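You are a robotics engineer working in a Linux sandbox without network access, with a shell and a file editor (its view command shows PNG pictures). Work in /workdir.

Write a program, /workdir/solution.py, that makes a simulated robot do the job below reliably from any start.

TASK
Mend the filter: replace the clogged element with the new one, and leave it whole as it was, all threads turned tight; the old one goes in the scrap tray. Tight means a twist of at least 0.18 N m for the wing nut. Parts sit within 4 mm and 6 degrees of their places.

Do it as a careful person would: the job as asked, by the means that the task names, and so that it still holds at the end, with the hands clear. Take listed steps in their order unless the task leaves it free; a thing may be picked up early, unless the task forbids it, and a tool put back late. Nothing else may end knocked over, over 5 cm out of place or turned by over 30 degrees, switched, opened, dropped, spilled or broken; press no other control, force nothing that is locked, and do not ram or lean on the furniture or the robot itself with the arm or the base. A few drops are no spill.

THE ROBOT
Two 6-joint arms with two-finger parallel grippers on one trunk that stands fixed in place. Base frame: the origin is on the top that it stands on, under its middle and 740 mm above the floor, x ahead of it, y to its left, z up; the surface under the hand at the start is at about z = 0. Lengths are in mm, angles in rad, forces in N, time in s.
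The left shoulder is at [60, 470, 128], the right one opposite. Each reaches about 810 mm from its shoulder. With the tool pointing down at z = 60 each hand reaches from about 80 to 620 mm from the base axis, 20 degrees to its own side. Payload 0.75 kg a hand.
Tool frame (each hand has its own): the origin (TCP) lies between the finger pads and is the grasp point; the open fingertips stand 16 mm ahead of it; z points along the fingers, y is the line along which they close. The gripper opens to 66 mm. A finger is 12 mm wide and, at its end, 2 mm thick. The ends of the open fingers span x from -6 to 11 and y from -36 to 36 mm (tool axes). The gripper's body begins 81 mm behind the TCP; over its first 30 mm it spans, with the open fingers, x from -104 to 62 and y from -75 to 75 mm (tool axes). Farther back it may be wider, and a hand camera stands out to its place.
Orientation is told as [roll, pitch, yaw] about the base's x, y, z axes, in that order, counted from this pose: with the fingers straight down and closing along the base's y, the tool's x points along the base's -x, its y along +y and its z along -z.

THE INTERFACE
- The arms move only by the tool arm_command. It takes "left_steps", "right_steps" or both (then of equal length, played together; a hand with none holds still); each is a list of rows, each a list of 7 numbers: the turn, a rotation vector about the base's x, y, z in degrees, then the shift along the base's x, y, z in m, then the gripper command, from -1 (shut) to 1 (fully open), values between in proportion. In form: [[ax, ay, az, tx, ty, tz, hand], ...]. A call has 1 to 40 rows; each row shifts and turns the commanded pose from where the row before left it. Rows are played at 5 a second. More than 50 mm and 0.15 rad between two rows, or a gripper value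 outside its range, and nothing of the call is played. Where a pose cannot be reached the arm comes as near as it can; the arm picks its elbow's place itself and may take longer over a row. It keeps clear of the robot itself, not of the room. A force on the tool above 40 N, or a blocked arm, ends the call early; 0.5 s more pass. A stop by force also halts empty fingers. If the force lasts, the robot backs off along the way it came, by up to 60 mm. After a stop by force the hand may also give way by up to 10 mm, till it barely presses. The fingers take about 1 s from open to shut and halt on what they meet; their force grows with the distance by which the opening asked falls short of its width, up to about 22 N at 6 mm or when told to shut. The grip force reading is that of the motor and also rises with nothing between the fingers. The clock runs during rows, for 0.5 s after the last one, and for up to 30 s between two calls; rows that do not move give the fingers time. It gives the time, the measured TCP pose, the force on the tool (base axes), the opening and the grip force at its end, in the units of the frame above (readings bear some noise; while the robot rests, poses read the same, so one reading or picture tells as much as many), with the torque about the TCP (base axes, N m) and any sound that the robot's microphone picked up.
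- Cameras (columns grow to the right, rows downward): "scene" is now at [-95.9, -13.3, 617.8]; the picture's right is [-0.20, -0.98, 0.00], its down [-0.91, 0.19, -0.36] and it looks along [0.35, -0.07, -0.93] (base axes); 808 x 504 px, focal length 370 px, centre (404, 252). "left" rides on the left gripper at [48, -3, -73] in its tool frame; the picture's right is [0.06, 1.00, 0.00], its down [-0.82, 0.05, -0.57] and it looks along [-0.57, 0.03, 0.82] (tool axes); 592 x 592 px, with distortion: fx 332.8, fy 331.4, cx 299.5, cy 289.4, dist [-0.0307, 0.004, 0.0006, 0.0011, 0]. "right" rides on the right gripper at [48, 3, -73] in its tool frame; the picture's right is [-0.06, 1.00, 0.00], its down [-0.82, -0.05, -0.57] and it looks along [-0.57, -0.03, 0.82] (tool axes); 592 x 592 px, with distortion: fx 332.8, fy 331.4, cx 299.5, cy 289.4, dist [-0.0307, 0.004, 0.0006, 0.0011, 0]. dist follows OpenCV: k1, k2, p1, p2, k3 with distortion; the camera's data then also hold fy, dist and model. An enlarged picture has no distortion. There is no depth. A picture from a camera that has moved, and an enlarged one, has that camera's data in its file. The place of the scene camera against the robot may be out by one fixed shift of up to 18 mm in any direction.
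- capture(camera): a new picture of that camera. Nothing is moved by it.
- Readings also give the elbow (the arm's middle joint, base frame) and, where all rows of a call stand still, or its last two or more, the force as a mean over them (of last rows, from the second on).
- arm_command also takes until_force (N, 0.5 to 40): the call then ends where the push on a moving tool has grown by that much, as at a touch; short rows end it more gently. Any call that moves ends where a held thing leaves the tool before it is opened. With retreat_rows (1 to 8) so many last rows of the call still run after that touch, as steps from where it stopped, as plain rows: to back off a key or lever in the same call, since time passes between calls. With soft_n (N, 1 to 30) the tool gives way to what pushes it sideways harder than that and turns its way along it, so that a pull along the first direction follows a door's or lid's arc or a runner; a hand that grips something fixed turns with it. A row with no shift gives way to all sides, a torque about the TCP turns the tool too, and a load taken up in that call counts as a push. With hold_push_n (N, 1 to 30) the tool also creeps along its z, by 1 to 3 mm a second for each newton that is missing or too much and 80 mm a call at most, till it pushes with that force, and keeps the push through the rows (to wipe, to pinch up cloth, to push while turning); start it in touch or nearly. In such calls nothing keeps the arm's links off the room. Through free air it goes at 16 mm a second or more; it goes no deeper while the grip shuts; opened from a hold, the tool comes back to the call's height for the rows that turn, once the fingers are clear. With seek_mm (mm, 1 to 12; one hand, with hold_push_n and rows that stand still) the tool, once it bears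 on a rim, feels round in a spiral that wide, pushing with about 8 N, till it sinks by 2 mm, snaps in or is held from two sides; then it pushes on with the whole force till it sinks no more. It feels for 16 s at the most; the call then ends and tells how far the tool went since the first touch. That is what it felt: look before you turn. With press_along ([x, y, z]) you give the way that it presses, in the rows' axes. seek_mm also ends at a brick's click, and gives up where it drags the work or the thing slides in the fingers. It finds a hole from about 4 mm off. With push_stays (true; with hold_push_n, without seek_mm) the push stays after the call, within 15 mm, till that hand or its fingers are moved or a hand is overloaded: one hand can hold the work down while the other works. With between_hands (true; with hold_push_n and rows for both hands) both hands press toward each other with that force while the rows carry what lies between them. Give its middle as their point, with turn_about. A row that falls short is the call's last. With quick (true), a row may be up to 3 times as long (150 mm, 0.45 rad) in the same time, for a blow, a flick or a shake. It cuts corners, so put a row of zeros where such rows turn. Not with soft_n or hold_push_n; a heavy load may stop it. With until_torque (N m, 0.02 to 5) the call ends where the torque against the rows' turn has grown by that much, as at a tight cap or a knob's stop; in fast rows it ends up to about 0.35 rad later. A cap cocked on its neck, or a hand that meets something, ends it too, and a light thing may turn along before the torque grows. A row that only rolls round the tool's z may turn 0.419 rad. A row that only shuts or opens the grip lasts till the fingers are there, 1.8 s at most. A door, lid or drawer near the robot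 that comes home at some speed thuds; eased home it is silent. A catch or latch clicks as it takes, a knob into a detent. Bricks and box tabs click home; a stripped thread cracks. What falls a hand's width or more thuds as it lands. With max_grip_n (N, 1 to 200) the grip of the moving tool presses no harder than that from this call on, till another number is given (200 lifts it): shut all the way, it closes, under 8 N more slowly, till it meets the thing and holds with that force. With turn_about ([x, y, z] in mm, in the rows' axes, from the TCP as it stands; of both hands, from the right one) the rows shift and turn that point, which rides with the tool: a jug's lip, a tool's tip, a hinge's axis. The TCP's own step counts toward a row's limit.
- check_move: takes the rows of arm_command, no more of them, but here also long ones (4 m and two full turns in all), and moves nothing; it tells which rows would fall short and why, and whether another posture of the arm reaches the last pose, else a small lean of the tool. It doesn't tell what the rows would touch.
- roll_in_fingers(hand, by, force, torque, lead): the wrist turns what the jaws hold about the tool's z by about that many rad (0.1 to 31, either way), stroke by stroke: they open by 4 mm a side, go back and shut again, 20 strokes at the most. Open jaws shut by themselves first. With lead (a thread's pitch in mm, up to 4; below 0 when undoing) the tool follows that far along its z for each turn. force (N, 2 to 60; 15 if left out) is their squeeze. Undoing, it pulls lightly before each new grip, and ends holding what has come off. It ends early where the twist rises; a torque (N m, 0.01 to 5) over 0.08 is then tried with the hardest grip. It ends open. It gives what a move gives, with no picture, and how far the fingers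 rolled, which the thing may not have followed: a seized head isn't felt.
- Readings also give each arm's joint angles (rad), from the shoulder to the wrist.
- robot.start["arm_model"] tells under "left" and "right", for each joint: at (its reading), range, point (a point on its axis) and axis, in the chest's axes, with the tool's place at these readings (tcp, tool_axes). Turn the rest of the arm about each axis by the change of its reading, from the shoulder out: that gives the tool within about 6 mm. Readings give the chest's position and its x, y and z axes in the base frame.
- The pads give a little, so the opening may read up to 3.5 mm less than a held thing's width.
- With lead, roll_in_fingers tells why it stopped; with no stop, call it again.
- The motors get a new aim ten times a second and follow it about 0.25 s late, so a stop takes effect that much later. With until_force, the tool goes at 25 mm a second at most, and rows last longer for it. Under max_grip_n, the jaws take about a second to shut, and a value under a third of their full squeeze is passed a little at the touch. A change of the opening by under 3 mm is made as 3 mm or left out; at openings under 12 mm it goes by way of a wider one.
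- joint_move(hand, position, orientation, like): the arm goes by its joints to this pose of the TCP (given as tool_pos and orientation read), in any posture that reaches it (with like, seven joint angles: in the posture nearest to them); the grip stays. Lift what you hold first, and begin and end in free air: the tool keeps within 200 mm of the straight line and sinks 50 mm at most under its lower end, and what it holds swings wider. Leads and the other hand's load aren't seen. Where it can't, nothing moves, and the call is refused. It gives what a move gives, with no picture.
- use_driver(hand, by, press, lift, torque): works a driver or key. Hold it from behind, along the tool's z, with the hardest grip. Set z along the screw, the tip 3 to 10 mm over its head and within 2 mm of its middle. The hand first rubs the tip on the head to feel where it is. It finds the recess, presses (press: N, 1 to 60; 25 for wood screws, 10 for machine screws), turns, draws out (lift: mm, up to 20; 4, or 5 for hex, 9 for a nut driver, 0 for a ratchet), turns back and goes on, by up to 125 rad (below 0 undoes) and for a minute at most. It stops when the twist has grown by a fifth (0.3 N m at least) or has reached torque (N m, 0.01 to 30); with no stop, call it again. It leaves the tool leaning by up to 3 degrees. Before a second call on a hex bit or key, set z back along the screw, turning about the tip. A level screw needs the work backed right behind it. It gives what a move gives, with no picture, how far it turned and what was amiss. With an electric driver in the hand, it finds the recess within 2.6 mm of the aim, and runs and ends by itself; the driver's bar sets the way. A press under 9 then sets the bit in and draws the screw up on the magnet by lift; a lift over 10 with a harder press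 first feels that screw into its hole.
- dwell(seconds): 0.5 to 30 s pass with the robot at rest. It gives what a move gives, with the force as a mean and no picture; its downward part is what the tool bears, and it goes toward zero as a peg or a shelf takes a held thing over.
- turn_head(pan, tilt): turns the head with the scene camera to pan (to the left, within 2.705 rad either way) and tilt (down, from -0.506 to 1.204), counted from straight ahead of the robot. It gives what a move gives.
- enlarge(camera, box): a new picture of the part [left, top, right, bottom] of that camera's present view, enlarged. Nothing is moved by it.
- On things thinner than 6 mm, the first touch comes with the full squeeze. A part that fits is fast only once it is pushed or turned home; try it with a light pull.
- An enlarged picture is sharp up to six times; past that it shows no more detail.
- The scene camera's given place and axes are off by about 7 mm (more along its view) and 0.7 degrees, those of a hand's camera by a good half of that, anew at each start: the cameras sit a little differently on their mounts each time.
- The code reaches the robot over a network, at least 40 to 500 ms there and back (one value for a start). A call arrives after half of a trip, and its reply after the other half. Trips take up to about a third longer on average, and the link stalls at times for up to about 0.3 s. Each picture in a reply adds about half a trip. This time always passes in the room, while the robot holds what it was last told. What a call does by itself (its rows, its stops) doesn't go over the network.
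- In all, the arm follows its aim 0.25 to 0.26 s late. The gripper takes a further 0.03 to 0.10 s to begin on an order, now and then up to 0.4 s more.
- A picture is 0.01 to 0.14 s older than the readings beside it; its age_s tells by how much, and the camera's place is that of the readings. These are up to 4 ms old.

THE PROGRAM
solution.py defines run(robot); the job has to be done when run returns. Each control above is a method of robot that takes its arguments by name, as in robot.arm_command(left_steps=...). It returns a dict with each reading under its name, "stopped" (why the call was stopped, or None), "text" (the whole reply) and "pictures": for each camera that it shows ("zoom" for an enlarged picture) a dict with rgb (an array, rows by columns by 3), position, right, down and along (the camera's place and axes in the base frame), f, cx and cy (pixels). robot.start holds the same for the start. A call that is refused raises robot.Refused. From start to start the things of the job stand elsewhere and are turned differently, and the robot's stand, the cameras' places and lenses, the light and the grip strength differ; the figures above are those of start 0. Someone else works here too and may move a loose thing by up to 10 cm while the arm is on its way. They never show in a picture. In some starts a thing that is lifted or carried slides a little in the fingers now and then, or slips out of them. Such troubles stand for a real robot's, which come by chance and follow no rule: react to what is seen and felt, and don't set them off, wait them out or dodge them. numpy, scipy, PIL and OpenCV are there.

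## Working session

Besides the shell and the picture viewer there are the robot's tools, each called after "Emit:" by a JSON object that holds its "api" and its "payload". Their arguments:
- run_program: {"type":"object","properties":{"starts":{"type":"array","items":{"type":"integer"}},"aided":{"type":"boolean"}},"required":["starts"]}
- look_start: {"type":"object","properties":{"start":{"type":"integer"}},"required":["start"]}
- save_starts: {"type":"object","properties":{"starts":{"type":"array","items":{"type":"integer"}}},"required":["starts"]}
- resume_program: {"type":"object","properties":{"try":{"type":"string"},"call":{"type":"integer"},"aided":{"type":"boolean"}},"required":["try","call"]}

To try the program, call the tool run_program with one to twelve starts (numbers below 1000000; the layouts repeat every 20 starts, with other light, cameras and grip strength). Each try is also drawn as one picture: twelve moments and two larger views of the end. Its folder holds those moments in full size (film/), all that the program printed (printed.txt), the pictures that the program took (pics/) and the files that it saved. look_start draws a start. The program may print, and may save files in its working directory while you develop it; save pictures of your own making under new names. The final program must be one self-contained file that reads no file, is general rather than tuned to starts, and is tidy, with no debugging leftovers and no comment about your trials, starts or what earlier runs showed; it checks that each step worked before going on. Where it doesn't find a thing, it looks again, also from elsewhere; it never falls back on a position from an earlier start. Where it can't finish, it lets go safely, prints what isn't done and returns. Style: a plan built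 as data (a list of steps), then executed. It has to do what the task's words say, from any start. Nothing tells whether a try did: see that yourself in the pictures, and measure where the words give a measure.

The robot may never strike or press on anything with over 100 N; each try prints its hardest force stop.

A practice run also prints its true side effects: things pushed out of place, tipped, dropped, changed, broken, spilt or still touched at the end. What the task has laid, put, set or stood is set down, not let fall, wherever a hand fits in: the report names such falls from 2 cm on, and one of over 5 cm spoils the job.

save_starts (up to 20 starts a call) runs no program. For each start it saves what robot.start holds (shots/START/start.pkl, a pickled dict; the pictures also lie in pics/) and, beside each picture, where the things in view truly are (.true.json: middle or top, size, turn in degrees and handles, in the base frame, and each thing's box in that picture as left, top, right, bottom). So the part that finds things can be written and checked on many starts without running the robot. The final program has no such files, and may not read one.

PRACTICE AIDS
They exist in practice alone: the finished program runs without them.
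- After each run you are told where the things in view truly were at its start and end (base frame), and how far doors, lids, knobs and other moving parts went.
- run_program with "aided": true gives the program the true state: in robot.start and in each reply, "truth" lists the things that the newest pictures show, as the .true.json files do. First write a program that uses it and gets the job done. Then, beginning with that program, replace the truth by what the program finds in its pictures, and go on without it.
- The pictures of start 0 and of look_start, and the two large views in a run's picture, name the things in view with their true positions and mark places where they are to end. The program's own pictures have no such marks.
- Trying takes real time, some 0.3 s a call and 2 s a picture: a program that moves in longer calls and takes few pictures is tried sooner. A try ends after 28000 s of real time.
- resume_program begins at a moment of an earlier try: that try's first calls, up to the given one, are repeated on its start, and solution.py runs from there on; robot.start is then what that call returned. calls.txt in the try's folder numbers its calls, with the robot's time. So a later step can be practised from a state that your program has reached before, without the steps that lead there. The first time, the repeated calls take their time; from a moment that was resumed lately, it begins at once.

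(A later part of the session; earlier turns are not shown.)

```bash
cd /workdir && cat src/60_bench.py
```

```text
# ---------------------------------------------------------------- the parts

YAWS = np.radians(np.arange(0, 360, 15))
SMALL_LEANS = (0, 7, 14)
ALL_LEANS = (0, -7, 7, -14, 14, -21, 21, -28, 28)
WIDE_LEANS = (0, -14, 14, -28, 28, -42, 42)
NUDGE, NUDGE_RUN_UP = 60.0, 15.0
TIP_FROM, TIP_TO = -44, 54
SHUT = 2.0
CAPSIZED = 127
SEAT_TOLERANCE = 3.5
BULGES = np.vstack([np.zeros(3), lathe((40, 0), (80, 0), (130, 0), sides=8), UP * 70, UP * 140])

Grip = namedtuple("Grip", "hand pose last_lean opening")


@dataclass(eq=False)
class Part:
    """A loose part of the filter.

    level counts the parts under it. top_grip (where it is width wide), side_grip (for when it has fallen over)
    and hollow (where its bore begins) are heights above its foot. loose_shape is how it looks on the table,
    and nearer is how much nearer to the camera it is in the fingers than its outline tells.
    misses are places where a close look did not find it; retakes is how often to try for it after a fall into the tray.
    """
    name: str
    shape: list
    colour: str
    level: int
    seat: float
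    radius: float
    height: float
    top_grip: float
    width: float
    side_grip: float
    hollow: float = 0.0
    nearer: float = 0.0
    rest_tilts: tuple = (0, 90)
    two_ended: bool = False
    winged: bool = False
    coiled: bool = False
    is_scrap: bool = False
    loose_shape: list = None
    place: str = None
    pose: Pose = None
    misses: list = field(default_factory=list)
    retakes: int = 0

    def __post_init__(self):
        self.loose_shape = self.loose_shape or self.shape

    @property
    def middle(self):
        return UP * self.height / 2

    @property
    def seated(self):
        return self.place == "filter" and abs(self.pose.p[2] - self.seat) < SEAT_TOLERANCE

    @property
    def fallen(self):
        return self.pose.tilt > 45

    @property
    def capsized(self):
        return self.pose.tilt > CAPSIZED

    @property
    def small(self):
        return self.height < 30

    @property
    def yaws(self):
        return YAWS[:12] if self.winged else YAWS[:1]

    @property
    def envelope(self):
        return lathe((self.radius, 0), (self.radius, self.height), sides=12)

    def grip_point(self, pose):
        return pose(UP * (self.top_grip if pose.tilt < 45 else self.side_grip if pose.tilt < CAPSIZED else -2))

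    def forget(self):
        self.place = self.pose = None

    def showing(self, foot):
        """Its shape without what is down in the filter's bowl, with its foot at a height."""
        sunk = BOWL_RIM - foot if self.radius < BOWL_RADIUS else 0.0
        return [replace(solid, points=np.maximum(solid.points, [-np.inf, -np.inf, sunk])) for solid in self.shape]

    def underside(self, pose):
        """The place under its middle, as low as its lowest point."""
        return np.r_[pose(self.middle)[:2], pose(all_points(self.shape))[:, 2].min()]

    def resting(self, place, yaw, tilt):
        """Its pose on a place, with its top tipped towards yaw."""
        pose = Pose(rot(UP * yaw) @ rot([0, np.radians(tilt), 0]))
        return pose.shifted(place - self.underside(pose))

    def rests(self, place):
        """Its poses on a place, in one group for each way of resting."""
        return [[self.resting(place, yaw, tilt) for yaw in (YAWS if tilt % 180 else self.yaws)] for tilt in self.rest_tilts]

    def come_to_rest(self, pose, floor):
        """The pose at rest on a floor that is nearest to a pose."""
        if self.two_ended and pose.tilt > CAPSIZED:
            pose = pose @ Pose(FINGERS_DOWN, UP * self.height)
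        rest = self.resting(UP * floor, pose.yaw, min(self.rest_tilts, key=lambda tilt: abs(tilt - pose.tilt)))
        return rest.shifted((self.grip_point(pose) - self.grip_point(rest)) * LEVEL)

    def opening_for(self, pose):
        return min(FULL_OPENING, 2 * self.radius + 16) if pose.tilt > 45 else FULL_OPENING

    def fills(self, opening):
        """Whether fingers that have shut to an opening hold it and nothing else."""
        return -4 < opening - self.width < 2.5 if not self.fallen or self.level == 0 else opening > SHUT

    def tool_poses(self, pose, lean):
        """The poses of the tool that grip it; a nut yet to be put down may get any yaw."""
        point = self.grip_point(pose)
        if pose.tilt < 45:
            yaws = pose.yaw + np.radians([-90, 90]) if self.winged and pose is self.pose else YAWS
            return [tool_pose(point + UP * 0.12 * abs(lean), yaw, lean) for yaw in yaws]
        if pose.tilt > CAPSIZED:
            tools = [tool_pose(point, pose.yaw + yaw, lean) for yaw in YAWS]
            return [tool.shifted(tool.R[:, 1] * side * (self.radius - 2.5)) for tool in tools for side in (-1, 1)
                    if abs(tool.R[:, 1] @ pose.z) < 0.05 and tool.z @ pose.z > 0.7]
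        if lean == TIP_FROM:
            turns = (0, 180) if self.two_ended else (0,)
        else:
            turns = range(0, 360, 90 if self.small else 180)
        tools = [tool_pose(point, pose.yaw + np.radians(turn), lean) for turn in turns]
        sunk = max(0.0, self.underside(pose)[2] + TIP_ROOM - tools[0](FINGERTIPS)[:, 2].min())
        return [tool.shifted(tool.z * sunk / tool.z[2]) for tool in tools]

    def pushing_poses(self, yaw):
        """The poses of the tool from which the tips of shut fingers run up to push it towards yaw."""
        way, points, foot = rot(UP * yaw)[:, 0], self.pose(all_points(self.shape)), self.underside(self.pose)
        tip = foot + UP * 9 - way * (((foot - points) @ way).max() + NUDGE_RUN_UP)
        tools = [tool_pose(np.zeros(3), yaw + turn, lean) for turn in YAWS[::6] for lean in WIDE_LEANS]
        tools, body = [tool.shifted(tip - tool(FINGERTIPS).mean(axis=0)) for tool in tools], Solid(points)
        return [tool for tool in tools if body.distance(tool(hand_points(0))).min() > NUDGE_RUN_UP - 9]


def job_parts():
    """From the bottom of the filter up."""
    element = dict(level=0, seat=40, radius=27.5, height=66, top_grip=62, width=55.2, side_grip=33, two_ended=True)
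    return {part.name: part for part in (
        Part("clogged element", element_shape("black", "brown", "black"), "grime", is_scrap=True,
             loose_shape=element_shape("grime", "grime", "black"), **element),
        Part("new element", element_shape("yellow", "cream", "bore"), "yellow", **element),
        Part("spring", spring_shape(), "steel", level=1, seat=106, radius=14, height=16,
             top_grip=18.5, width=27.6, side_grip=8, two_ended=True, coiled=True, loose_shape=spring_shape(1)),
        Part("cover", cover_shape(), "blue", level=2, seat=76, radius=39, height=68,
             top_grip=70, width=33.2, side_grip=64, hollow=50, rest_tilts=(0, 90, 135, 180)),
        Part("wing nut", nut_shape(), "brass", level=3, seat=144, radius=22, height=24,
             top_grip=18.5, width=17.2, side_grip=16, nearer=1.2, rest_tilts=(0, 90, 119), winged=True))}


# ---------------------------------------------------------------- the bench

class Bench:
    """What stands where, as last seen, and the ways to get at it."""

    def __init__(self, link, hands):
        self.link, self.hands, self.parts = link, hands, job_parts()
        self.filter = self.tray = self.leaflet = self.overview = None
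        self.head, self.scene_shift, self.gains = None, np.zeros(3), (1.0, 1.0, 1.0)
        self.bad_spots, self.failed_grips = [], []

    # -------- what is where

    def parts_on(self, *places, without=None):
        return [part for part in self.parts.values() if part.place in places and part is not without]

    def seat_of(self, part):
        return self.filter.shifted(UP * part.seat)

    def goal_of(self, part):
        return self.tray.shifted(UP * TRAY_FLOOR) if part.is_scrap else self.seat_of(part)

    def is_on_stud(self, place):
        return apart(place, self.filter.p) < 20

    def note(self, part, pose):
        """Takes note that a part rests at about a pose."""
        middle = pose(part.middle)
        if self.is_on_stud(middle):
            part.place, part.pose = "filter", standing(self.filter.p + UP * pose.p[2], pose.yaw)
        elif np.all(np.abs(self.tray.inv(middle)[:2]) < (66, 71)):
            part.place, part.pose = "tray", part.come_to_rest(pose, TRAY_FLOOR)
        else:
            on_plate = np.all(np.abs(self.filter.inv(middle)[:2]) < (54, 74))
            part.place, part.pose = "table", part.come_to_rest(pose, PLATE_TOP * on_plate)

    def is_open(self, point, doubt):
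        """Whether a loose thing can be at about a point, as that is neither in the filter nor behind the leaflet."""
        if self.filter is not None and min(apart(point, self.filter.p) - 45, room_among(BASE, self.filter.inv(point))) < -doubt:
            return False
        return self.leaflet is None or BEHIND_LEAFLET.distance(self.leaflet.inv(point)) > -doubt

    def credit(self, part, view, pose, share):
        """The share of a part's fit on the table, with what else speaks for and against it."""
        if part.coiled and abs(pose.z[2]) < 0.7:
            share = 0.5 * share + 0.6 * coils_shown(view, pose)
        return share * self.is_open(pose(part.middle), 3) * ramp(abs(part.underside(pose)[2] - 3), 38, 16)

    def filter_shape(self, without=None):
        """The base with what sits on it; only the base and a seated cover are sure enough to measure by."""
        solids, top = list(BASE), BOWL_RIM
        for part in self.parts_on("filter", without=without):
            weight = 0.25 * (part.name == "cover" and part.seated)
            solids += placed(part.showing(part.pose.p[2]), self.filter.inv @ part.pose, weight)
            top = part.pose.p[2] + part.height
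        return solids + stud_shape(top)

    def with_filter(self, part, pose):
        """Three bodies: the filter, a part on its stud, and the stud's end."""
        return [(self.filter_shape(without=part), self.filter), (part.showing(pose.p[2]), pose),
                (stud_shape(pose.p[2] + part.height), self.filter)]

    def among_others(self, view, shape, pose):
        """A body with those that may hide it, from far to near, and its number."""
        bodies = [(part.loose_shape, part.pose) for part in self.parts_on("table") if part.loose_shape is not shape]
        bodies.append((shape, pose))
        if self.filter is not None:
            bodies.append((self.filter_shape(), self.filter))
        bodies.sort(key=lambda body: -apart(body[1].p, view.camera.p))
        return bodies, [solids is shape for solids, _ in bodies].index(True)

    def look_alikes(self, colour):
        """The known bodies that a search for a colour could take for a part."""
        bodies = [(part.shape, part.pose) for part in self.parts_on("table", "tray")]
        if self.filter is not None:
            bodies += [(self.filter_shape()[colour != "grime":], self.filter), (MAST_FOOT, standing(self.hands[0].offset))]
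        return bodies + ([(LEAFLET, self.leaflet)] if colour == "steel" and self.leaflet is not None else [])

    # -------- searching; a camera is a function that gives a view, or with a box an enlarged one

    def turn_head(self, pan, tilt):
        if self.head != (pan, tilt):
            self.link.call("turn_head", pan=pan, tilt=tilt)
            self.head = (pan, tilt)

    def scene_view(self, box=None):
        view = View(self.link.picture("scene", box), self.gains)
        view.camera, self.gains = view.camera.shifted(self.scene_shift), view.gains
        return view

    def search_table(self, camera, shape, colour, rests, marked=None, beyond=-np.inf, credit=None):
        """Yields (pose, share) for each place where a shape may be, in one of its groups of rest poses."""
        points, wide = all_points(shape), camera()
        middle, slack = points.mean(axis=0) * UP, [20, 20, 15 if self.filter is None else 4, 0.7, 0.7, 10]
        places = likely_places(wide, marked or shape, colour, self.look_alikes(colour))
        for place in [place for place in places if place[0] > beyond and self.is_open(place + middle, 12)][:5]:
            view = camera(box_around(wide, points + place, 24, 0.2))
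            bodies, own = self.among_others(view, shape, standing(place))
            finds = [locate(view, bodies, own, [rest.shifted(place) for rest in group], 35, slack, middle) for group in rests]
            pose, share = best_of((pose, credit(view, pose, share) if credit else share) for pose, share in finds)
            bodies[own] = (shape, pose)
            yield pose, share * ramp(open_share(view, bodies, own), 0.15, 0.5)

    def search_stud(self, camera, part):
        """Looks whether a part sits on the stud. Returns its pose there and its share."""
        view = camera(box_around(camera(), self.filter(all_points(BASE + stud_shape(0))), 24, 0.2))
        bodies = self.with_filter(part, self.seat_of(part))
        base = locate(view, bodies, 0, [self.filter], 20, [8, 8, 4, 0.7, 0.7, 2], UP * 70)[0]
        starts = [standing(self.seat_of(part).p + UP * rise, yaw) for yaw in part.yaws for rise in (0, 8)[:1 + part.winged]]
        return locate(view.taken_from(self.filter @ base.inv @ view.camera), bodies, 1, starts, 3,
                      [0.7, 0.7, 3, 1, 1, 15], part.middle)

    def search_part(self, camera, part):
        if len(self.parts_on("filter")) == part.level:
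            yield self.search_stud(camera, part)
        for pose, share in self.search_table(camera, part.loose_shape, part.colour, part.rests(np.zeros(3)),
                                             credit=partial(self.credit, part)):
            yield pose, share * 0.8 ** sum(apart(pose(part.middle), miss) < 30 for miss in part.misses)

    # -------- planning

    def tall_obstacles(self, hand):
        clouds = [MAST + hand.offset, ARM_FOOT + hand.shoulder * LEVEL + hand.offset]
        return [Solid(cloud) for cloud in clouds + ([] if self.leaflet is None else [self.leaflet(LEAFLET_FRAME)])]

    def obstacles(self, hand, part, at_stud=False):
        """Envelopes of all that a hand has to keep clear of while it deals with a part."""
        clouds = [self.filter(cloud) for cloud in FILTER_ENVELOPES] + [self.tray(wall) for wall in TRAY_WALLS]
        clouds += [other.pose(other.envelope) for other in self.parts_on("table", "tray", "filter", without=part)
                   if not (at_stud and other.place == "filter")]
        return [Solid(cloud) for cloud in clouds] + self.tall_obstacles(hand)

    def crossing(self, hand, goal):
        """Postures that take a hand to a pose, over the filter and what is on the table and around what is taller."""
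        shares, obstacles, ways = np.linspace(0, 1, 13)[:, None], self.tall_obstacles(hand), []
        blends = hand.joints + shares * (hand.posture(hand.as_read(goal))[0] - hand.joints)
        turns = [hand.forward(blend)[0].R for blend in blends]
        for bulge in BULGES:
            places = hand.pose.p + shares * (goal.p - hand.pose.p) + np.sin(np.pi * shares) * bulge
            points = np.array([hand.outline(Pose(turn, place)) for turn, place in zip(turns, places)])
            lack = (np.where(apart(points, self.filter.p) < 90, STUD_TOP + 20, 90) - points[..., 2]).max(axis=1)
            rises = maximum_filter1d(lack + places[:, 2], 3).clip(places[:, 2])[:, None] * UP - places * UP
            room = room_among(obstacles, points + rises[:, None]).min(axis=1)
            ways.append((np.linalg.norm(bulge) + np.sum(np.maximum(0, 25 - room) ** 2), places + rises))
            if ways[0][0] == 0:
                break
        for _, places in sorted(ways, key=lambda way: way[0]):
            with suppress(Trouble):
                return [hand.joints_for(Pose(turn, place - hand.offset), blend)
                        for turn, place, blend in zip(turns, places, blends)] + [blends[-1]]
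        raise Trouble("the arm does not reach so far")

    def handiest(self, hand, part, poses, opening=FULL_OPENING):
        """Of poses of the tool at one place, the one with most room for hand and arm: (cost, pose), or None."""
        if not poses or hand.reach_to(poses[0].p) > 580 + 4 * (180 - poses[0].tilt):
            return None
        failed = [grip.pose for grip in self.failed_grips if grip.hand is hand and apart(grip.pose.p, poses[0].p) < 30]
        if len(failed) > 2:
            return None
        at_stud = self.is_on_stud(poses[0].p)
        lift = UP * (STUD_TOP + 14 - part.seat if at_stud else 80)
        obstacles, best = self.obstacles(hand, part, at_stud), (np.inf, None)
        for pose in poses:
            points = hand.outline(pose, loaded=False, opening=opening)
            if not at_stud:
                points = np.vstack([points, pose(block([2], np.linspace(-opening / 2, opening / 2, 13), [16]))])
            room = room_among(obstacles, points)
            cost = max(0.0, 30 - room[pose.inv(points)[:, 2] < -20].min()) ** 2 / 15
            cost += 50 * (part.place != "hand" and abs(pose.R[:, 1] @ part.pose.z) > 0.7)
            cost += 25 * sum(abs(wrap(tried.yaw - pose.yaw)) < 0.6 for tried in failed)
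            if room.min() < 2 or points[:, 2].min() < 2 or cost >= best[0]:
                continue
            for goal in (pose.shifted(lift), pose):
                joints, reached = hand.posture(hand.as_read(goal))
                cost += abs(joints[5]) + 30 * max(0.0, 0.8 - joints[2]) if reached else np.inf
            if cost < best[0]:
                best = (cost, pose)
        return best if best[1] else None

    def route(self, part, start, end, leans):
        """The handiest grip on a part at one pose that also serves at another, if one is given; or None."""
        best, opening = (np.inf, None), part.opening_for(start)
        for lean in leans:
            for hand in self.hands:
                if 2 * abs(lean) < best[0]:
                    there = self.handiest(hand, part, part.tool_poses(end, lean)) if end else (0.0, None)
                    here = there and self.handiest(hand, part, part.tool_poses(start, lean), opening)
                    if here and 2 * abs(lean) + here[0] + there[0] < best[0]:
                        best = (2 * abs(lean) + here[0] + there[0], Grip(hand, here[1], lean, opening))
        return best[1]

    def any_grip(self, part):
        return self.route(part, part.pose, None, ALL_LEANS + WIDE_LEANS[-2:])

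    def way_out(self, part):
        """Where shut fingers begin the push that gets a part out of a tight spot best, and the push; or twice None."""
        points, best = part.pose(all_points(part.shape)), (np.inf, None, None)
        for hand in self.hands:
            obstacles = self.obstacles(hand, part)
            for yaw in YAWS:
                shifts = np.outer(np.linspace(0, NUDGE + NUDGE_RUN_UP, 5), rot(UP * yaw)[:, 0])[:, None]
                rooms = room_among(obstacles, points + shifts).min(axis=1)
                cost = 4 * max(0.0, 70 - room_among(obstacles, part.pose(part.middle) + shifts[-1, 0]))
                if rooms.min() > min(rooms[0], 0) - 2 and cost < best[0]:
                    start = self.handiest(hand, part, [pose for pose in part.pushing_poses(yaw) if room_among(
                        obstacles, hand.outline(pose, opening=0) + shifts).min() > 2], opening=0)
                    if start and cost + start[0] < best[0]:
                        best = (cost + start[0], Grip(hand, start[1], 0, 0), shifts[-1, 0])
        return best[1:]

    def way_on(self, part, pose):
        """The grip that takes a standing part to its goal, or tips a fallen one up or a capsized one on its side."""
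        if pose.tilt < 45:
            return self.route(part, pose, self.goal_of(part), ALL_LEANS if part.is_scrap else SMALL_LEANS)
        lean = TIP_FROM if pose.tilt < CAPSIZED else TIP_TO + 90 - pose.tilt
        grip = self.route(part, pose, None, [lean])
        return grip and grip._replace(last_lean=min(TIP_TO, lean + pose.tilt))

    def free_spots(self, hand):
        """Yields bare places on the table for the part that a hand holds, the handiest first."""
        part, goal = hand.held, self.goal_of(hand.held).p
        spots = block(np.arange(-80, 520, 20), np.arange(-440, 441, 20), [0])
        room = room_among(self.obstacles(hand, part), spots + UP * 5) - part.radius
        pixels = self.overview.project(spots[:, None] + lathe((part.radius + 25, 0), (part.radius, 0), (8, 0), sides=16))
        free = np.all(self.overview.shows(pixels) & (shade(self.overview.sample(pixels), "green") > 0.3), axis=1)
        free &= (room > 35) & (hand.reach_to(spots) > 220) & (apart(spots, hand.offset) > 120)
        for place in self.bad_spots + [part.pose(part.middle)]:
            free &= apart(spots, place) > 80
        cost = apart(spots, self.filter.p) + 3 * np.maximum(0, 70 - room)
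        for user in {hand, hand if hand.reach_to(goal) < 560 else min(self.hands, key=lambda other: other.reach_to(goal))}:
            cost += np.maximum(0, user.reach_to(spots) - 380) ** 2 / 100
        while free.any():
            spot = spots[free][np.argmin(cost[free])]
            free &= apart(spots, spot) > 45
            yield spot

    def landing(self, hand, onward):
        """A free spot for the held part, with a way on from it if so asked, and the tool's pose there; or None."""
        part = hand.held

        def rest_after(pose):
            return part.come_to_rest(pose @ hand.in_hand, 0.0)

        for spot in self.free_spots(hand):
            poses = [hand.laying(spot, yaw) for yaw in YAWS]
            if onward and rest_after(poses[0]).tilt > 45:
                poses = [pose for pose in poses if self.way_on(part, rest_after(pose))]
            best = self.handiest(hand, part, poses)
            if best and (not onward or best[0] < 20 and self.way_on(part, rest_after(best[1]))):
                return spot, best[1]
        return None
```

```bash
cd /workdir && cat src/30_vision.py; cat mk.sh; cat dev/wrap.py
```

```text
# ---------------------------------------------------------------- pictures

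TABLE_GREEN = np.array([80.0, 117.0, 91.0])
PLAIN_COLOURS = ("cream", "steel", "brown")
FAIR_SHARE, GOOD_SHARE, SURE_SHARE = 0.45, 0.55, 0.72


def ramp(value, low, high):
    return np.clip((value - low) / (high - low), 0, 1)


def shade(rgb, colour):
    """How much white-balanced pixels look like a colour, from 0 to 1."""
    r, g, b = np.moveaxis(rgb + 5.0, -1, 0)
    top = np.maximum(np.maximum(r, g), b)
    greyness = np.minimum(np.minimum(r, g), b) / top
    if colour == "green":
        return ramp(g / r, 1.12, 1.32) * ramp(g / b, 1.0, 1.14) * ramp(g, 18, 34)
    if colour == "blue":
        return ramp(b / r, 1.2, 1.55) * ramp(b / g, 0.95, 1.15) * ramp(b, 20, 40)
    if colour in ("yellow", "cream"):
        return ramp(g / b, 1.4, 1.8) * ramp(r / g, 0.85, 1.0) * ramp(r / g, 2.1, 1.7) * ramp(r, 25, 50)
    if colour == "brass":
        return ramp(g / b, 1.2, 1.55) * ramp(r / g, 0.76, 0.9) * ramp(r / g, 2.1, 1.7) * ramp(r, 8, 16)
    if colour == "bore":
        return ramp(top, 110, 55)
    if colour == "brown":
        return ramp(r / g, 1.02, 1.12) * ramp(r / g, 1.8, 1.5) * ramp(g / b, 2.1, 1.7) * ramp(r, 14, 26) * ramp(r, 150, 110)
    if colour == "grime":
        return ramp(r / g, 1.0, 1.12) * ramp(r / g, 2.7, 2.2) * ramp(g / b, 3.0, 2.3) * ramp(top, 160, 120)
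    if colour == "red":
        return ramp(r / g, 1.7, 2.3) * ramp(g / b, 1.7, 1.3) * ramp(r, 30, 60)
    if colour == "light":
        return ramp(greyness, 0.7, 0.84) * ramp(top, 65, 115)
    if colour == "paper":
        return ramp(greyness, 0.68, 0.8) * ramp(top, 128, 162)
    if colour == "steel":
        return ramp(greyness, 0.72, 0.85) * ramp(top, 45, 75)
    if colour == "coil":
        return ramp(greyness, 0.72, 0.85)
    if colour == "dark":
        return ramp(top, 120, 85) * (1 - shade(rgb, "green")) * (1 - shade(rgb, "blue")) * (1 - shade(rgb, "yellow"))
    if colour == "black":
        return ramp(top, 55, 32)
    if colour == "paint":
        return np.maximum(ramp(b / r, 1.1, 1.45) * ramp(b / g, 0.95, 1.12) * ramp(b, 14, 28), 0.3 * shade(rgb, "light"))
    raise ValueError(colour)


def white_balance(rgb, last_gains):
    """Gains that give the table its usual green; the last ones if too little of it shows."""
    pixels = cv2.blur(rgb, (5, 5))[::4, ::4].reshape(-1, 3).astype(float)
    r, g, b = pixels.T
    table = pixels[(g > 1.18 * r) & (g > 1.03 * b) & (g > 45)]
    if len(table) < 0.04 * len(pixels):
        return np.array(last_gains)
    lit = table[table[:, 1] >= np.percentile(table[:, 1], 30)]
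    return TABLE_GREEN / np.median(lit, axis=0)


class View:
    """A picture with its camera."""

    def __init__(self, picture, gains=(1.0, 1.0, 1.0)):
        rgb = np.asarray(picture["rgb"])
        self.f = picture["f"]
        self.centre = np.array([picture["cx"], picture["cy"]]) - 0.5
        if picture.get("dist") is not None:
            lens = np.array([[self.f, 0, self.centre[0]], [0, picture["fy"], self.centre[1]], [0, 0, 1]])
            ideal = lens.copy()
            ideal[1, 1] = self.f
            rgb = cv2.undistort(rgb, lens, np.array(picture["dist"], float), None, ideal)
        self.gains = white_balance(rgb, gains)
        self.rgb = (cv2.GaussianBlur(rgb.astype(np.float32), (0, 0), 0.7) * self.gains).astype(np.float32)
        self.size = np.array(rgb.shape[1::-1])
        axes = np.array([picture["right"], picture["down"], picture["along"]]).T
        self.camera = Pose(Rotation.from_matrix(axes).as_matrix(), picture["position"])

    def taken_from(self, camera):
        view = copy.copy(self)
        view.camera = camera
        return view

    def project(self, points):
        local = self.camera.inv(points)
        return self.centre + self.f * local[..., :2] / np.maximum(local[..., 2:], 5.0)

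    def rays(self, pixels):
        flat = (np.asarray(pixels, float) - self.centre) / self.f
        return np.concatenate([flat, np.ones_like(flat[..., :1])], axis=-1) @ self.camera.R.T

    def at_height(self, pixels, z):
        rays = self.rays(pixels)
        return self.camera.p + rays * (z - self.camera.p[2]) / rays[..., 2:]

    def shows(self, pixels, margin=0):
        return np.all((pixels >= margin) & (pixels <= self.size - 1 - margin), axis=-1)

    def sample(self, pixels):
        pixels = pixels.astype(np.float32)
        return cv2.remap(self.rgb, pixels[..., 0], pixels[..., 1], cv2.INTER_LINEAR, borderMode=cv2.BORDER_REPLICATE)


# ---------------------------------------------------------------- fitting shapes to pictures

def paint(view, bodies):
    """Draws bodies, given as (solids, pose), far to near. Returns the picture of solid numbers and the outlines."""
    drawn = []
    for number, (solids, pose) in enumerate(bodies):
        for solid in solids:
            world = pose(solid.points)
            a, b, c = world[:3]
            if view.camera.inv(world)[:, 2].min() < 8 or solid.facing * np.cross(b - a, c - b) @ (view.camera.p - a) < 0:
                continue
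            pixels = view.project(world)
            hull = cv2.convexHull(pixels.astype(np.float32), returnPoints=False)[:, 0]
            drawn.append((number, solid, hull, pixels[hull]))
    labels = np.full(view.size[::-1], -1, np.int32)
    for label, (_, _, _, outline) in enumerate(drawn):
        cv2.fillConvexPoly(labels, np.round(np.clip(outline, -8000, 8000) * 8).astype(np.int32), label, shift=3)
    return labels, drawn


def outline_points(view, bodies, own, spacing=3.0):
    """Points on the visible colour borders of body number own: places on it, outward normals, colours."""
    labels, drawn = paint(view, bodies)
    colours = np.array([solid.colour for _, solid, _, _ in drawn] + [""])
    found = []
    for label, (number, solid, hull, outline) in enumerate(drawn):
        if number != own or not solid.weight:
            continue
        sides = np.roll(outline, -1, axis=0) - outline
        lengths = np.linalg.norm(sides, axis=1) + 1e-9
        ends = np.cumsum(lengths)
        marks = np.arange(spacing / 2, ends[-1], max(spacing, ends[-1] / 250))
        side = np.searchsorted(ends, marks)
        share = (1 - (ends[side] - marks) / lengths[side])[:, None]
        places = solid.points[hull[side]] * (1 - share) + solid.points[np.roll(hull, -1)[side]] * share
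        normals = sides[side, ::-1] * [1, -1] / lengths[side, None]
        pixels = view.project(bodies[own][1](places))
        keep = view.shows(pixels, 6)
        places, normals, pixels = places[keep], normals[keep], pixels[keep]
        inner, outer = (labels[tuple(np.round(pixels + k * normals).astype(int).T[::-1])] for k in (-1.5, 3.5))
        keep = (inner == label) & (outer < label) & (colours[outer] != solid.colour)
        if keep.any():
            found.append((solid, places[keep], normals[keep]))
    return found


def find_borders(view, pixels, normals, colour, reach):
    """Along each normal, the offset in pixels at which the colour ends, and how clearly it does."""
    steps = np.arange(-reach - 4, reach + 5)
    profile = view.sample(pixels[:, None] + steps[:, None] * normals[:, None])
    member = shade(profile, colour)
    middle = np.arange(4, len(steps) - 4)
    drop = sum(member[:, middle - k] - member[:, middle + k] for k in (1, 2, 3)) / 3
    change = np.linalg.norm(profile[:, middle - 1] - profile[:, middle + 1], axis=2)
    if reach <= 6 and colour in PLAIN_COLOURS:
        contrast = change / (np.linalg.norm(profile[:, middle - 1], axis=2) + 30)
        drop = np.maximum(drop, 0.6 * member[:, middle - 2] * ramp(contrast, 0.03, 0.2))
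    change /= change.max(axis=1, keepdims=True) + 1e-6
    best = np.argmax(drop * (0.7 + 0.3 * change) - 0.25 * (steps[middle] / reach) ** 2, axis=1)
    rows = np.arange(len(pixels))
    window = profile[rows[:, None], best[:, None] + np.arange(1, 8)]
    contrast = window[:, 0] - window[:, -1]
    inside = np.einsum("nkc,nc->nk", window - window[:, -1:], contrast) / (np.sum(contrast ** 2, 1)[:, None] + 1e-6)
    return steps[middle][best] + np.clip(inside.sum(axis=1) - 3.5, -2, 2), drop[rows, best]


def fit(view, bodies, own, slack, pivot=(0, 0, 0), reaches=(18, 13, 9, 6, 4, 3, 3)):
    """Moves body number own onto its borders in the picture.

    slack: how far it may be off, as (shift x, y, z in mm, turn x, y, z in degrees) about the pivot on it.
    Returns its pose and the share of its outline that the picture bears out.
    """
    bodies = list(bodies)
    solids, first = bodies[own]
    pose, share = first, 0.0
    stiffness = 1 / (np.array(slack, float) * np.repeat([1, np.pi / 180], 3)) ** 2
    for reach in reaches:
        bodies[own] = (solids, pose)
        groups = outline_points(view, bodies, own)
        if sum(len(places) for _, places, _ in groups) < 12:
            return pose, 0.0
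        columns = []
        for solid, places, normals in groups:
            pixels = view.project(pose(places))
            offset, clear = find_borders(view, pixels, normals, solid.colour, reach)
            columns.append((places, normals, pixels + offset[:, None] * normals,
                            ramp(clear, 0.2, 0.5), np.full(len(places), solid.weight)))
        places, normals, targets, clear, weight = map(np.concatenate, zip(*columns))
        for _ in range(4):
            world, centre = pose(places), pose(pivot)
            local = view.camera.inv(world)
            miss = np.sum((targets - view.project(world)) * normals, axis=1)
            pull = np.column_stack([normals, -np.sum(normals * local[:, :2], axis=1) / local[:, 2]])
            pull = (pull * view.f / local[:, 2:]) @ view.camera.R.T
            jacobian = np.hstack([pull, np.cross(world - centre, pull)])
            trust = 0.3 * weight * clear / (1 + (miss / (reach / 4)) ** 2) / max(1.0, reach / 4) ** 2
            moved = np.r_[centre - first(pivot), rotvec(pose.R @ first.R.T)]
            step = np.linalg.solve((jacobian.T * trust) @ jacobian + np.diag(stiffness),
                                   (jacobian.T * trust) @ miss - stiffness * moved)
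            pose = pose.turned(rot(step[3:]), centre).shifted(step[:3])
        share = np.sum(weight * clear * (np.abs(miss) < 1.5)) / np.sum(weight)
    return pose, share


def sweep(view, bodies, own, radius):
    """Slides a body's outline over the picture. Returns the best shift in pixels and its score from 0 to 1."""
    groups = outline_points(view, bodies, own, spacing=6.0)
    if not groups:
        return np.zeros(2), 0.0
    scale, span = 2, int(radius / 2) + 1
    small = cv2.GaussianBlur(cv2.resize(view.rgb, None, fx=1 / scale, fy=1 / scale, interpolation=cv2.INTER_AREA), (0, 0), 0.6)
    border, maps = span + 3, {}
    score, total = np.zeros((2 * span + 1, 2 * span + 1), np.float32), 0.0
    for solid, places, normals in groups:
        if solid.colour not in maps:
            maps[solid.colour] = np.pad(cv2.GaussianBlur(shade(small, solid.colour), (0, 0), 1.0), border)
        pixels = view.project(bodies[own][1](places)) / scale
        for sign in (1, -1):
            for u, v in np.round(pixels - sign * 2 * normals).astype(int) + border:
                score += sign * solid.weight * maps[solid.colour][v - span:v + span + 1, u - span:u + span + 1]
        total += solid.weight * len(places)
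    v, u = np.unravel_index(np.argmax(score), score.shape)
    return scale * np.array([u - span, v - span], float), score[v, u] / total


def best_of(finds, enough=np.inf):
    """Of (pose, share) pairs, the first with share enough, else the best."""
    best = (None, 0.0)
    for found in finds:
        if found[1] >= best[1]:
            best = found
        if best[1] > enough:
            break
    return best


def locate(view, bodies, own, starts, doubt, slack, pivot):
    """Looks for body number own within doubt mm of each start pose. Returns the best pose and its share."""
    bodies, found = list(bodies), []
    solids = bodies[own][0]
    for start in starts:
        bodies[own] = (solids, start)
        radius = doubt * view.f / max(view.camera.inv(start(pivot))[2], 40)
        shift, score = sweep(view, bodies, own, min(radius, 200))
        centre = view.project(start(pivot))
        turned = start.turned(swing(view.rays(centre), view.rays(centre + shift)), view.camera.p)
        found.append((score, Pose(start.R, turned(pivot) - start.R @ pivot)))
    fits = []
    for _, pose in sorted(found, key=lambda entry: -entry[0])[:3]:
        bodies[own] = (solids, pose)
        fits.append(fit(view, bodies, own, slack, pivot))
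    return best_of(fits)


def coils_shown(view, pose):
    """How clearly the side of a spring at a pose is striped by its coils, from 0 to 1."""
    x, y, _ = pose.inv(view.camera.p)
    angles, heights = np.meshgrid(np.arctan2(y, x) + np.linspace(-0.4, 0.4, 9), np.linspace(2, 14, 48))
    side = np.dstack([12 * np.cos(angles), 12 * np.sin(angles), heights])
    light = np.log(view.sample(view.project(pose(side))).sum(axis=2).mean(axis=1) + 30)
    return ramp(np.median(np.abs(light - gaussian_filter1d(light, 5))), 0.1, 0.22)


def covered(view, bodies, margin):
    """Where the picture shows one of the bodies, or is within a margin of pixels of it."""
    return cv2.dilate((paint(view, bodies)[0] >= 0).astype(np.uint8), np.ones((2 * margin + 1,) * 2)) > 0


def patches(view, colour, left_out):
    """The middle and the area of each patch of a colour."""
    mask = ((shade(view.rgb, colour) > 0.5) & ~left_out).astype(np.uint8)
    mask = cv2.morphologyEx(mask, cv2.MORPH_CLOSE, np.ones((3, 3)))
    outlines = cv2.findContours(mask, cv2.RETR_EXTERNAL, cv2.CHAIN_APPROX_SIMPLE)[0]
    moments = [cv2.moments(cv2.convexHull(outline)) for outline in outlines]
    return [(np.array([m["m10"], m["m01"]]) / m["m00"], m["m00"]) for m in moments if m["m00"] > 20]


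def picture_area(view, points):
    return cv2.contourArea(cv2.convexHull(view.project(points).astype(np.float32)))


def open_share(view, bodies, own):
    """How much of body number own the picture shows."""
    labels, drawn = paint(view, bodies)
    solids, pose = bodies[own]
    shown = np.isin(labels, [label for label, entry in enumerate(drawn) if entry[0] == own])
    return shown.sum() / picture_area(view, pose(all_points(solids)))


def likely_places(view, shape, colour, known):
    """Places on the table where a patch of the colour that is no known body has about the size of the shape."""
    points, found = all_points(shape), []
    green = cv2.erode((shade(view.rgb, "green") > 0.5).astype(np.uint8), np.ones((7, 7)))
    if not green.any():
        return []
    table, middle = cv2.convexHull(cv2.findNonZero(green)), (points.min(axis=0) + points.max(axis=0)) / 2
    for pixel, area in patches(view, colour, covered(view, known, 3)):
        place = view.at_height(pixel, middle[2]) - middle
        if view.rays(pixel)[2] < -0.2 and cv2.pointPolygonTest(table, view.project(place).tolist(), False) > 0:
            ratio = area / picture_area(view, points + place)
            if 0.15 < ratio < 2.2:
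                found.append((abs(np.log(ratio / 0.85)), place))
    return [place for _, place in sorted(found, key=lambda entry: entry[0])]


def box_around(view, points, margin, least):
    """A box of the picture's own proportions that holds the points and a margin in pixels."""
    pixels = np.clip(view.project(points), 0, view.size)
    low, high = pixels.min(axis=0) - margin, pixels.max(axis=0) + margin
    size = view.size * np.clip(((high - low) / view.size).max(), least, 0.98)
    corner = np.clip((low + high - size) / 2, 0, view.size - size)
    return [int(x) for x in np.r_[corner, corner + size]]
#!/bin/sh
# mk.sh            -> final program;  mk.sh dev [extra.py] -> with the logging wrapper
cd /workdir
if [ "$1" = dev ]; then cat src/*.py dev/wrap.py $2 > solution.py; else cat src/*.py > solution.py; fi
python3 -c "import ast;ast.parse(open('solution.py').read())" && wc -l solution.py


# ================= DEV WRAPPER
import pickle as _pk, sys as _sys, os as _os, time as _time, traceback as _tb, copy as _copy
np.set_printoptions(precision=1, suppress=True, linewidth=200)
exec(open('/workdir/dev/util.py').read())
np.set_printoptions(precision=1, suppress=True, linewidth=200)
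import builtins as _bi
_TF = []
def print(*a, **k):
    if not _TF: _TF.append(open('trace.txt', 'w'))
    _bi.print(*a, file=_TF[0], flush=True)
    t = str(a[0]) if a else ''
    if t.startswith(('END', 'Not done', 'Traceback', '!', 'Done')) or (t.startswith('  ') and not t.startswith('    ')): _bi.print(f'[{_D.n}]', *a)
class _D: n = 0; log = []; job = None; k = 0; fits = []; t = 0; truth = {}
class _Robot:
    def __init__(s, r): s.r = r; s.start = r.start; s.Refused = r.Refused
    def __getattr__(s, name):
        def f(**k):
            _D.n += 1
            r = getattr(s.r, name)(**k)
            _D.t = r.get('t', _D.t)
            rec = {a: b for a, b in r.items() if a != 'pictures'}
            rec.update(n=_D.n, name=name, args=k); _D.log.append(rec)
            for t in r.get('truth') or []:
                if 'centre' in t: _D.truth[t['name']] = (_D.n, t)
            if r.get('stopped') or 'seek_mm' in k or 'out of reach' in r.get('text', ''):
                h = 'left' if 'left_steps' in k or k.get('hand') == 'left' else 'right'
                print(f'    [{_D.n}] STOP', r.get('stopped'), '|', [l for l in r['text'].split('\n') if not l.startswith(('t:', 'left', 'right', 'chest', 'head', 'stopped'))], r.get(h + '_tool_pos'), r.get(h + '_contact_force'), r.get(h + '_moment'))
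            return r
        return f
_locate = locate
_TN = {'wing nut': 'wing nut', 'cover': 'filter cover', 'spring': 'hold-down spring', 'new element': 'new element', 'clogged element': 'clogged element'}
def _truth(name):
    n, t = _D.truth.get(_TN.get(name, name), (None, None))
    return '' if t is None else f"TRUE[{n}] {t['centre'][:2]} z{t['foot_top_z']} yaw{t['yaw']} tilt{t['tilt']}"
def locate(view, bodies, own, starts, doubt, slack, pivot):
    t0 = _time.time()
    pose, share = _locate(view, bodies, own, starts, doubt, slack, pivot)
    fr = _sys._getframe(1)
    while fr.f_code.co_name in ('<genexpr>', 'best_of'): fr = fr.f_back
    who = fr.f_code.co_name; part = fr.f_locals.get('part') or (fr.f_locals['self'].held if who == 'see_load' else None)
    part = part or next((p for p in _D.job.bench.parts.values() if p.loose_shape is bodies[own][0]), None)
    name = part.name if part is not None and who != 'pin' else ''
    d = pose(pivot) - starts[0](pivot)
    print(f'    [{_D.n}] {_D.t:.0f}s {who} {name} share {share:.2f} moved {d} at {pose.p} tilt {np.degrees(pose.z[:2]) if pose.tilt < 30 or pose.tilt > 150 else round(pose.tilt)} yaw {np.degrees(pose.yaw):.0f}', _truth(name), f'({_time.time()-t0:.1f}s)')
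    B = list(bodies); B[own] = (B[own][0], pose); _D.k += 1
    _os.makedirs('dbg', exist_ok=True)
    im = overlay(view, B, [own]); cv2.putText(im, f'{_D.n} {who} {name} {share:.2f}', (3, 18), 0, 0.6, (255, 255, 0), 2)
    cv2.imwrite(f'dbg/{_D.n:04d}_{_D.k:03d}_{who}.jpg', im[..., ::-1], [1, 88])
    _D.fits.append(dict(n=_D.n, who=who, name=name, cam=(view.camera.R, view.camera.p), gains=view.gains, own=own, doubt=doubt, slack=slack, pivot=pivot,
        starts=[(s.R, s.p) for s in starts], pose=(pose.R, pose.p), share=share,
        bodies=[([(s.points.astype(np.float32), s.colour, s.weight, s.facing) for s in S], (P.R, P.p)) for S, P in bodies]))
    return pose, share
def _trace(cls, name, after=None):
    f = getattr(cls, name)
    def g(self, *a, **k):
        r = f(self, *a, **k)
        if after: after(self, a, k, r)
        return r
    setattr(cls, name, g)
def _show(h, what):
    print(f'    [{_D.n}] {_D.t:.0f}s {what} {h.side[0]} at {h.pose.p} yaw {np.degrees(h.pose.yaw):.0f} J6 {h.joints[5]:.2f} o {h.opening} F {h.reading("contact_force")} M {h.reading("moment").tolist()}',
          f'load {h.load.p} {np.degrees(h.load.z[:2])}' if h.held else '', 'off', h.offset, 'sag', (h.sag * 1000).round().astype(int))
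_trace(Hand, 'settle', lambda s, a, k, r: _show(s, f'settle miss {s.pose.p - a[0].p}'))
_trace(Hand, 'touch_down', lambda s, a, k, r: _show(s, f'touch_down {r}'))
_trace(Hand, 'ease_to', lambda s, a, k, r: _show(s, f'ease_to {r} miss {s.pose.p - a[0].p}'))
_trace(Hand, 'set_opening', lambda s, a, k, r: _show(s, f'opening'))
_trace(Job, 'cross', lambda s, a, k, r: _show(a[0], f'cross miss {a[0].pose.p - a[1].p}'))
_trace(Hand, 'roll', lambda s, a, k, r: _show(s, f'roll {a[0]:.1f} {r}'))
_trace(Hand, 'turn_on', lambda s, a, k, r: print(f'    [{_D.n}] turn_on J6 {s.joints[5]:.3f} M {s.twist} o {s.opening}'))
_trace(Job, 'twist_home', lambda s, a, k, r: print(f'! twist_home {r} M {a[0].twist} friction {a[1]:.2f}'))
_trace(Bench, 'route', lambda s, a, k, r: a[1] is a[0].pose and print('    route', a[0].name, a[1].p, f'tilt {a[1].tilt:.0f} yaw {np.degrees(a[1].yaw):.0f}', a[2] and a[2].p, r and (r.hand.side, r.last_lean, round(np.degrees(r.pose.yaw)))))
_trace(Bench, 'landing', lambda s, a, k, r: print('    landing', k, r and (r[0], a[0].lean, round(np.degrees(r[1].yaw)))))
_trace(Bench, 'way_out', lambda s, a, k, r: print('! way_out', a[0].name, a[0].pose(a[0].middle), r[0] and (r[0].hand.side, r[0].pose.p, round(180 - r[0].pose.tilt), round(np.degrees(r[0].pose.yaw))), r[1]))
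_init = Job.__init__
def _i(self, robot): _init(self, robot); _D.job = self
Job.__init__ = _i
_carry = carry_out
def _snap(job):
    H = [{k: v for k, v in h.__dict__.items() if k in ('lens', 'lens_share', 'gains', 'skew', 'offset', 'trim', 'in_hand', 'gripped', 'grip_width', 'lean', 'knows_filter', 'resting', 'sag', 'command', 'command_known', 'grip')} for h in job.hands]
    enc = lambda v: ('POSE', v.R, v.p) if isinstance(v, Pose) else v
    return dict(hands=[{k: _copy.deepcopy(enc(v)) for k, v in h.items()} for h in H], held=[h.held and h.held.name for h in job.hands],
        bench={k: _copy.deepcopy(enc(v)) for k, v in job.bench.__dict__.items() if k in ('filter', 'tray', 'leaflet', 'head', 'scene_shift', 'gains', 'bad_spots')},
        parts={n: {k: _copy.deepcopy(enc(v)) for k, v in p.__dict__.items() if k in ('place', 'pose')} for n, p in job.bench.parts.items()},
        state={k: v for k, v in job.link.state.items() if k != 'pictures'})
_D.snaps = {}
def carry_out(job, action, names, **kw):
    k = [i for i, s in enumerate(PLAN) if s[1] is action and s[2] == names][0]
    print(f'=== STEP {k} at call {_D.n}, t={_D.t}'); _D.snaps[k] = (_D.n, _snap(job))
    return _carry(job, action, names, **kw)
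def restore(robot, run_name, step):
    """A job in the state that an earlier run had before a step."""
    S = _pk.load(open(f'/workdir/runs/{run_name}/snaps.pkl', 'rb')); n, s = S['snaps'][step]; _D.n = n
    start = dict(s['state']); start['pictures'] = S['pictures']; start.update({k: v for k, v in robot.start.items() if k != 'pictures'})
    robot.start = start
    job = Job(robot); dec = lambda v: Pose(v[1], v[2]) if isinstance(v, tuple) and len(v) == 3 and isinstance(v[0], str) else v
    for h, d, held in zip(job.hands, s['hands'], s['held']):
        h.__dict__.update({k: dec(v) for k, v in d.items()}); h.held = held and job.bench.parts[held]
    job.bench.__dict__.update({k: dec(v) for k, v in s['bench'].items()})
    for n, d in s['parts'].items(): job.bench.parts[n].__dict__.update({k: dec(v) for k, v in d.items()})
    for p in job.bench.parts.values():
        if p.pose is None: p.place = None
    if S['overview']:
        v = View.__new__(View); v.__dict__.update(S['overview']); v.rgb = v.rgb.astype(np.float32); v.camera = Pose(*v.camera); job.bench.overview = v
    return job
_run = run
def run(robot):
    r = _Robot(robot); t0 = _time.time(); c0 = _time.process_time()
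    try: (dev_run if 'dev_run' in globals() else _run)(r)
    except Exception: print(_tb.format_exc())
    finally:
        print(f'END calls {_D.n} sim {_D.t} real {_time.time()-t0:.0f} cpu {_time.process_time()-c0:.0f}')
        _pk.dump(_D.log, open('log.pkl', 'wb')); _pk.dump(_D.fits, open('fits.pkl', 'wb'))
        ov = _D.job and _D.job.bench.overview
        _D.job and _D.snaps.setdefault('end', (_D.n, _snap(_D.job)))
        _pk.dump(dict(snaps=_D.snaps, pictures=r.start.get('pictures'), overview=ov and {**ov.__dict__, 'rgb': ov.rgb.astype(np.float16), 'camera': (ov.camera.R, ov.camera.p)}), open('snaps.pkl', 'wb'))
```

```bash
cd /workdir && cp -r src /tmp/src_bak7 && sh mk.sh && grep -n "open(\|pickle\|truth" solution.py
```

```text
1813 solution.py
1099:    def is_open(self, point, doubt):
1109:        return share * self.is_open(pose(part.middle), 3) * ramp(abs(part.underside(pose)[2] - 3), 38, 16)
1158:        for place in [place for place in places if place[0] > beyond and self.is_open(place + middle, 12)][:5]:
```

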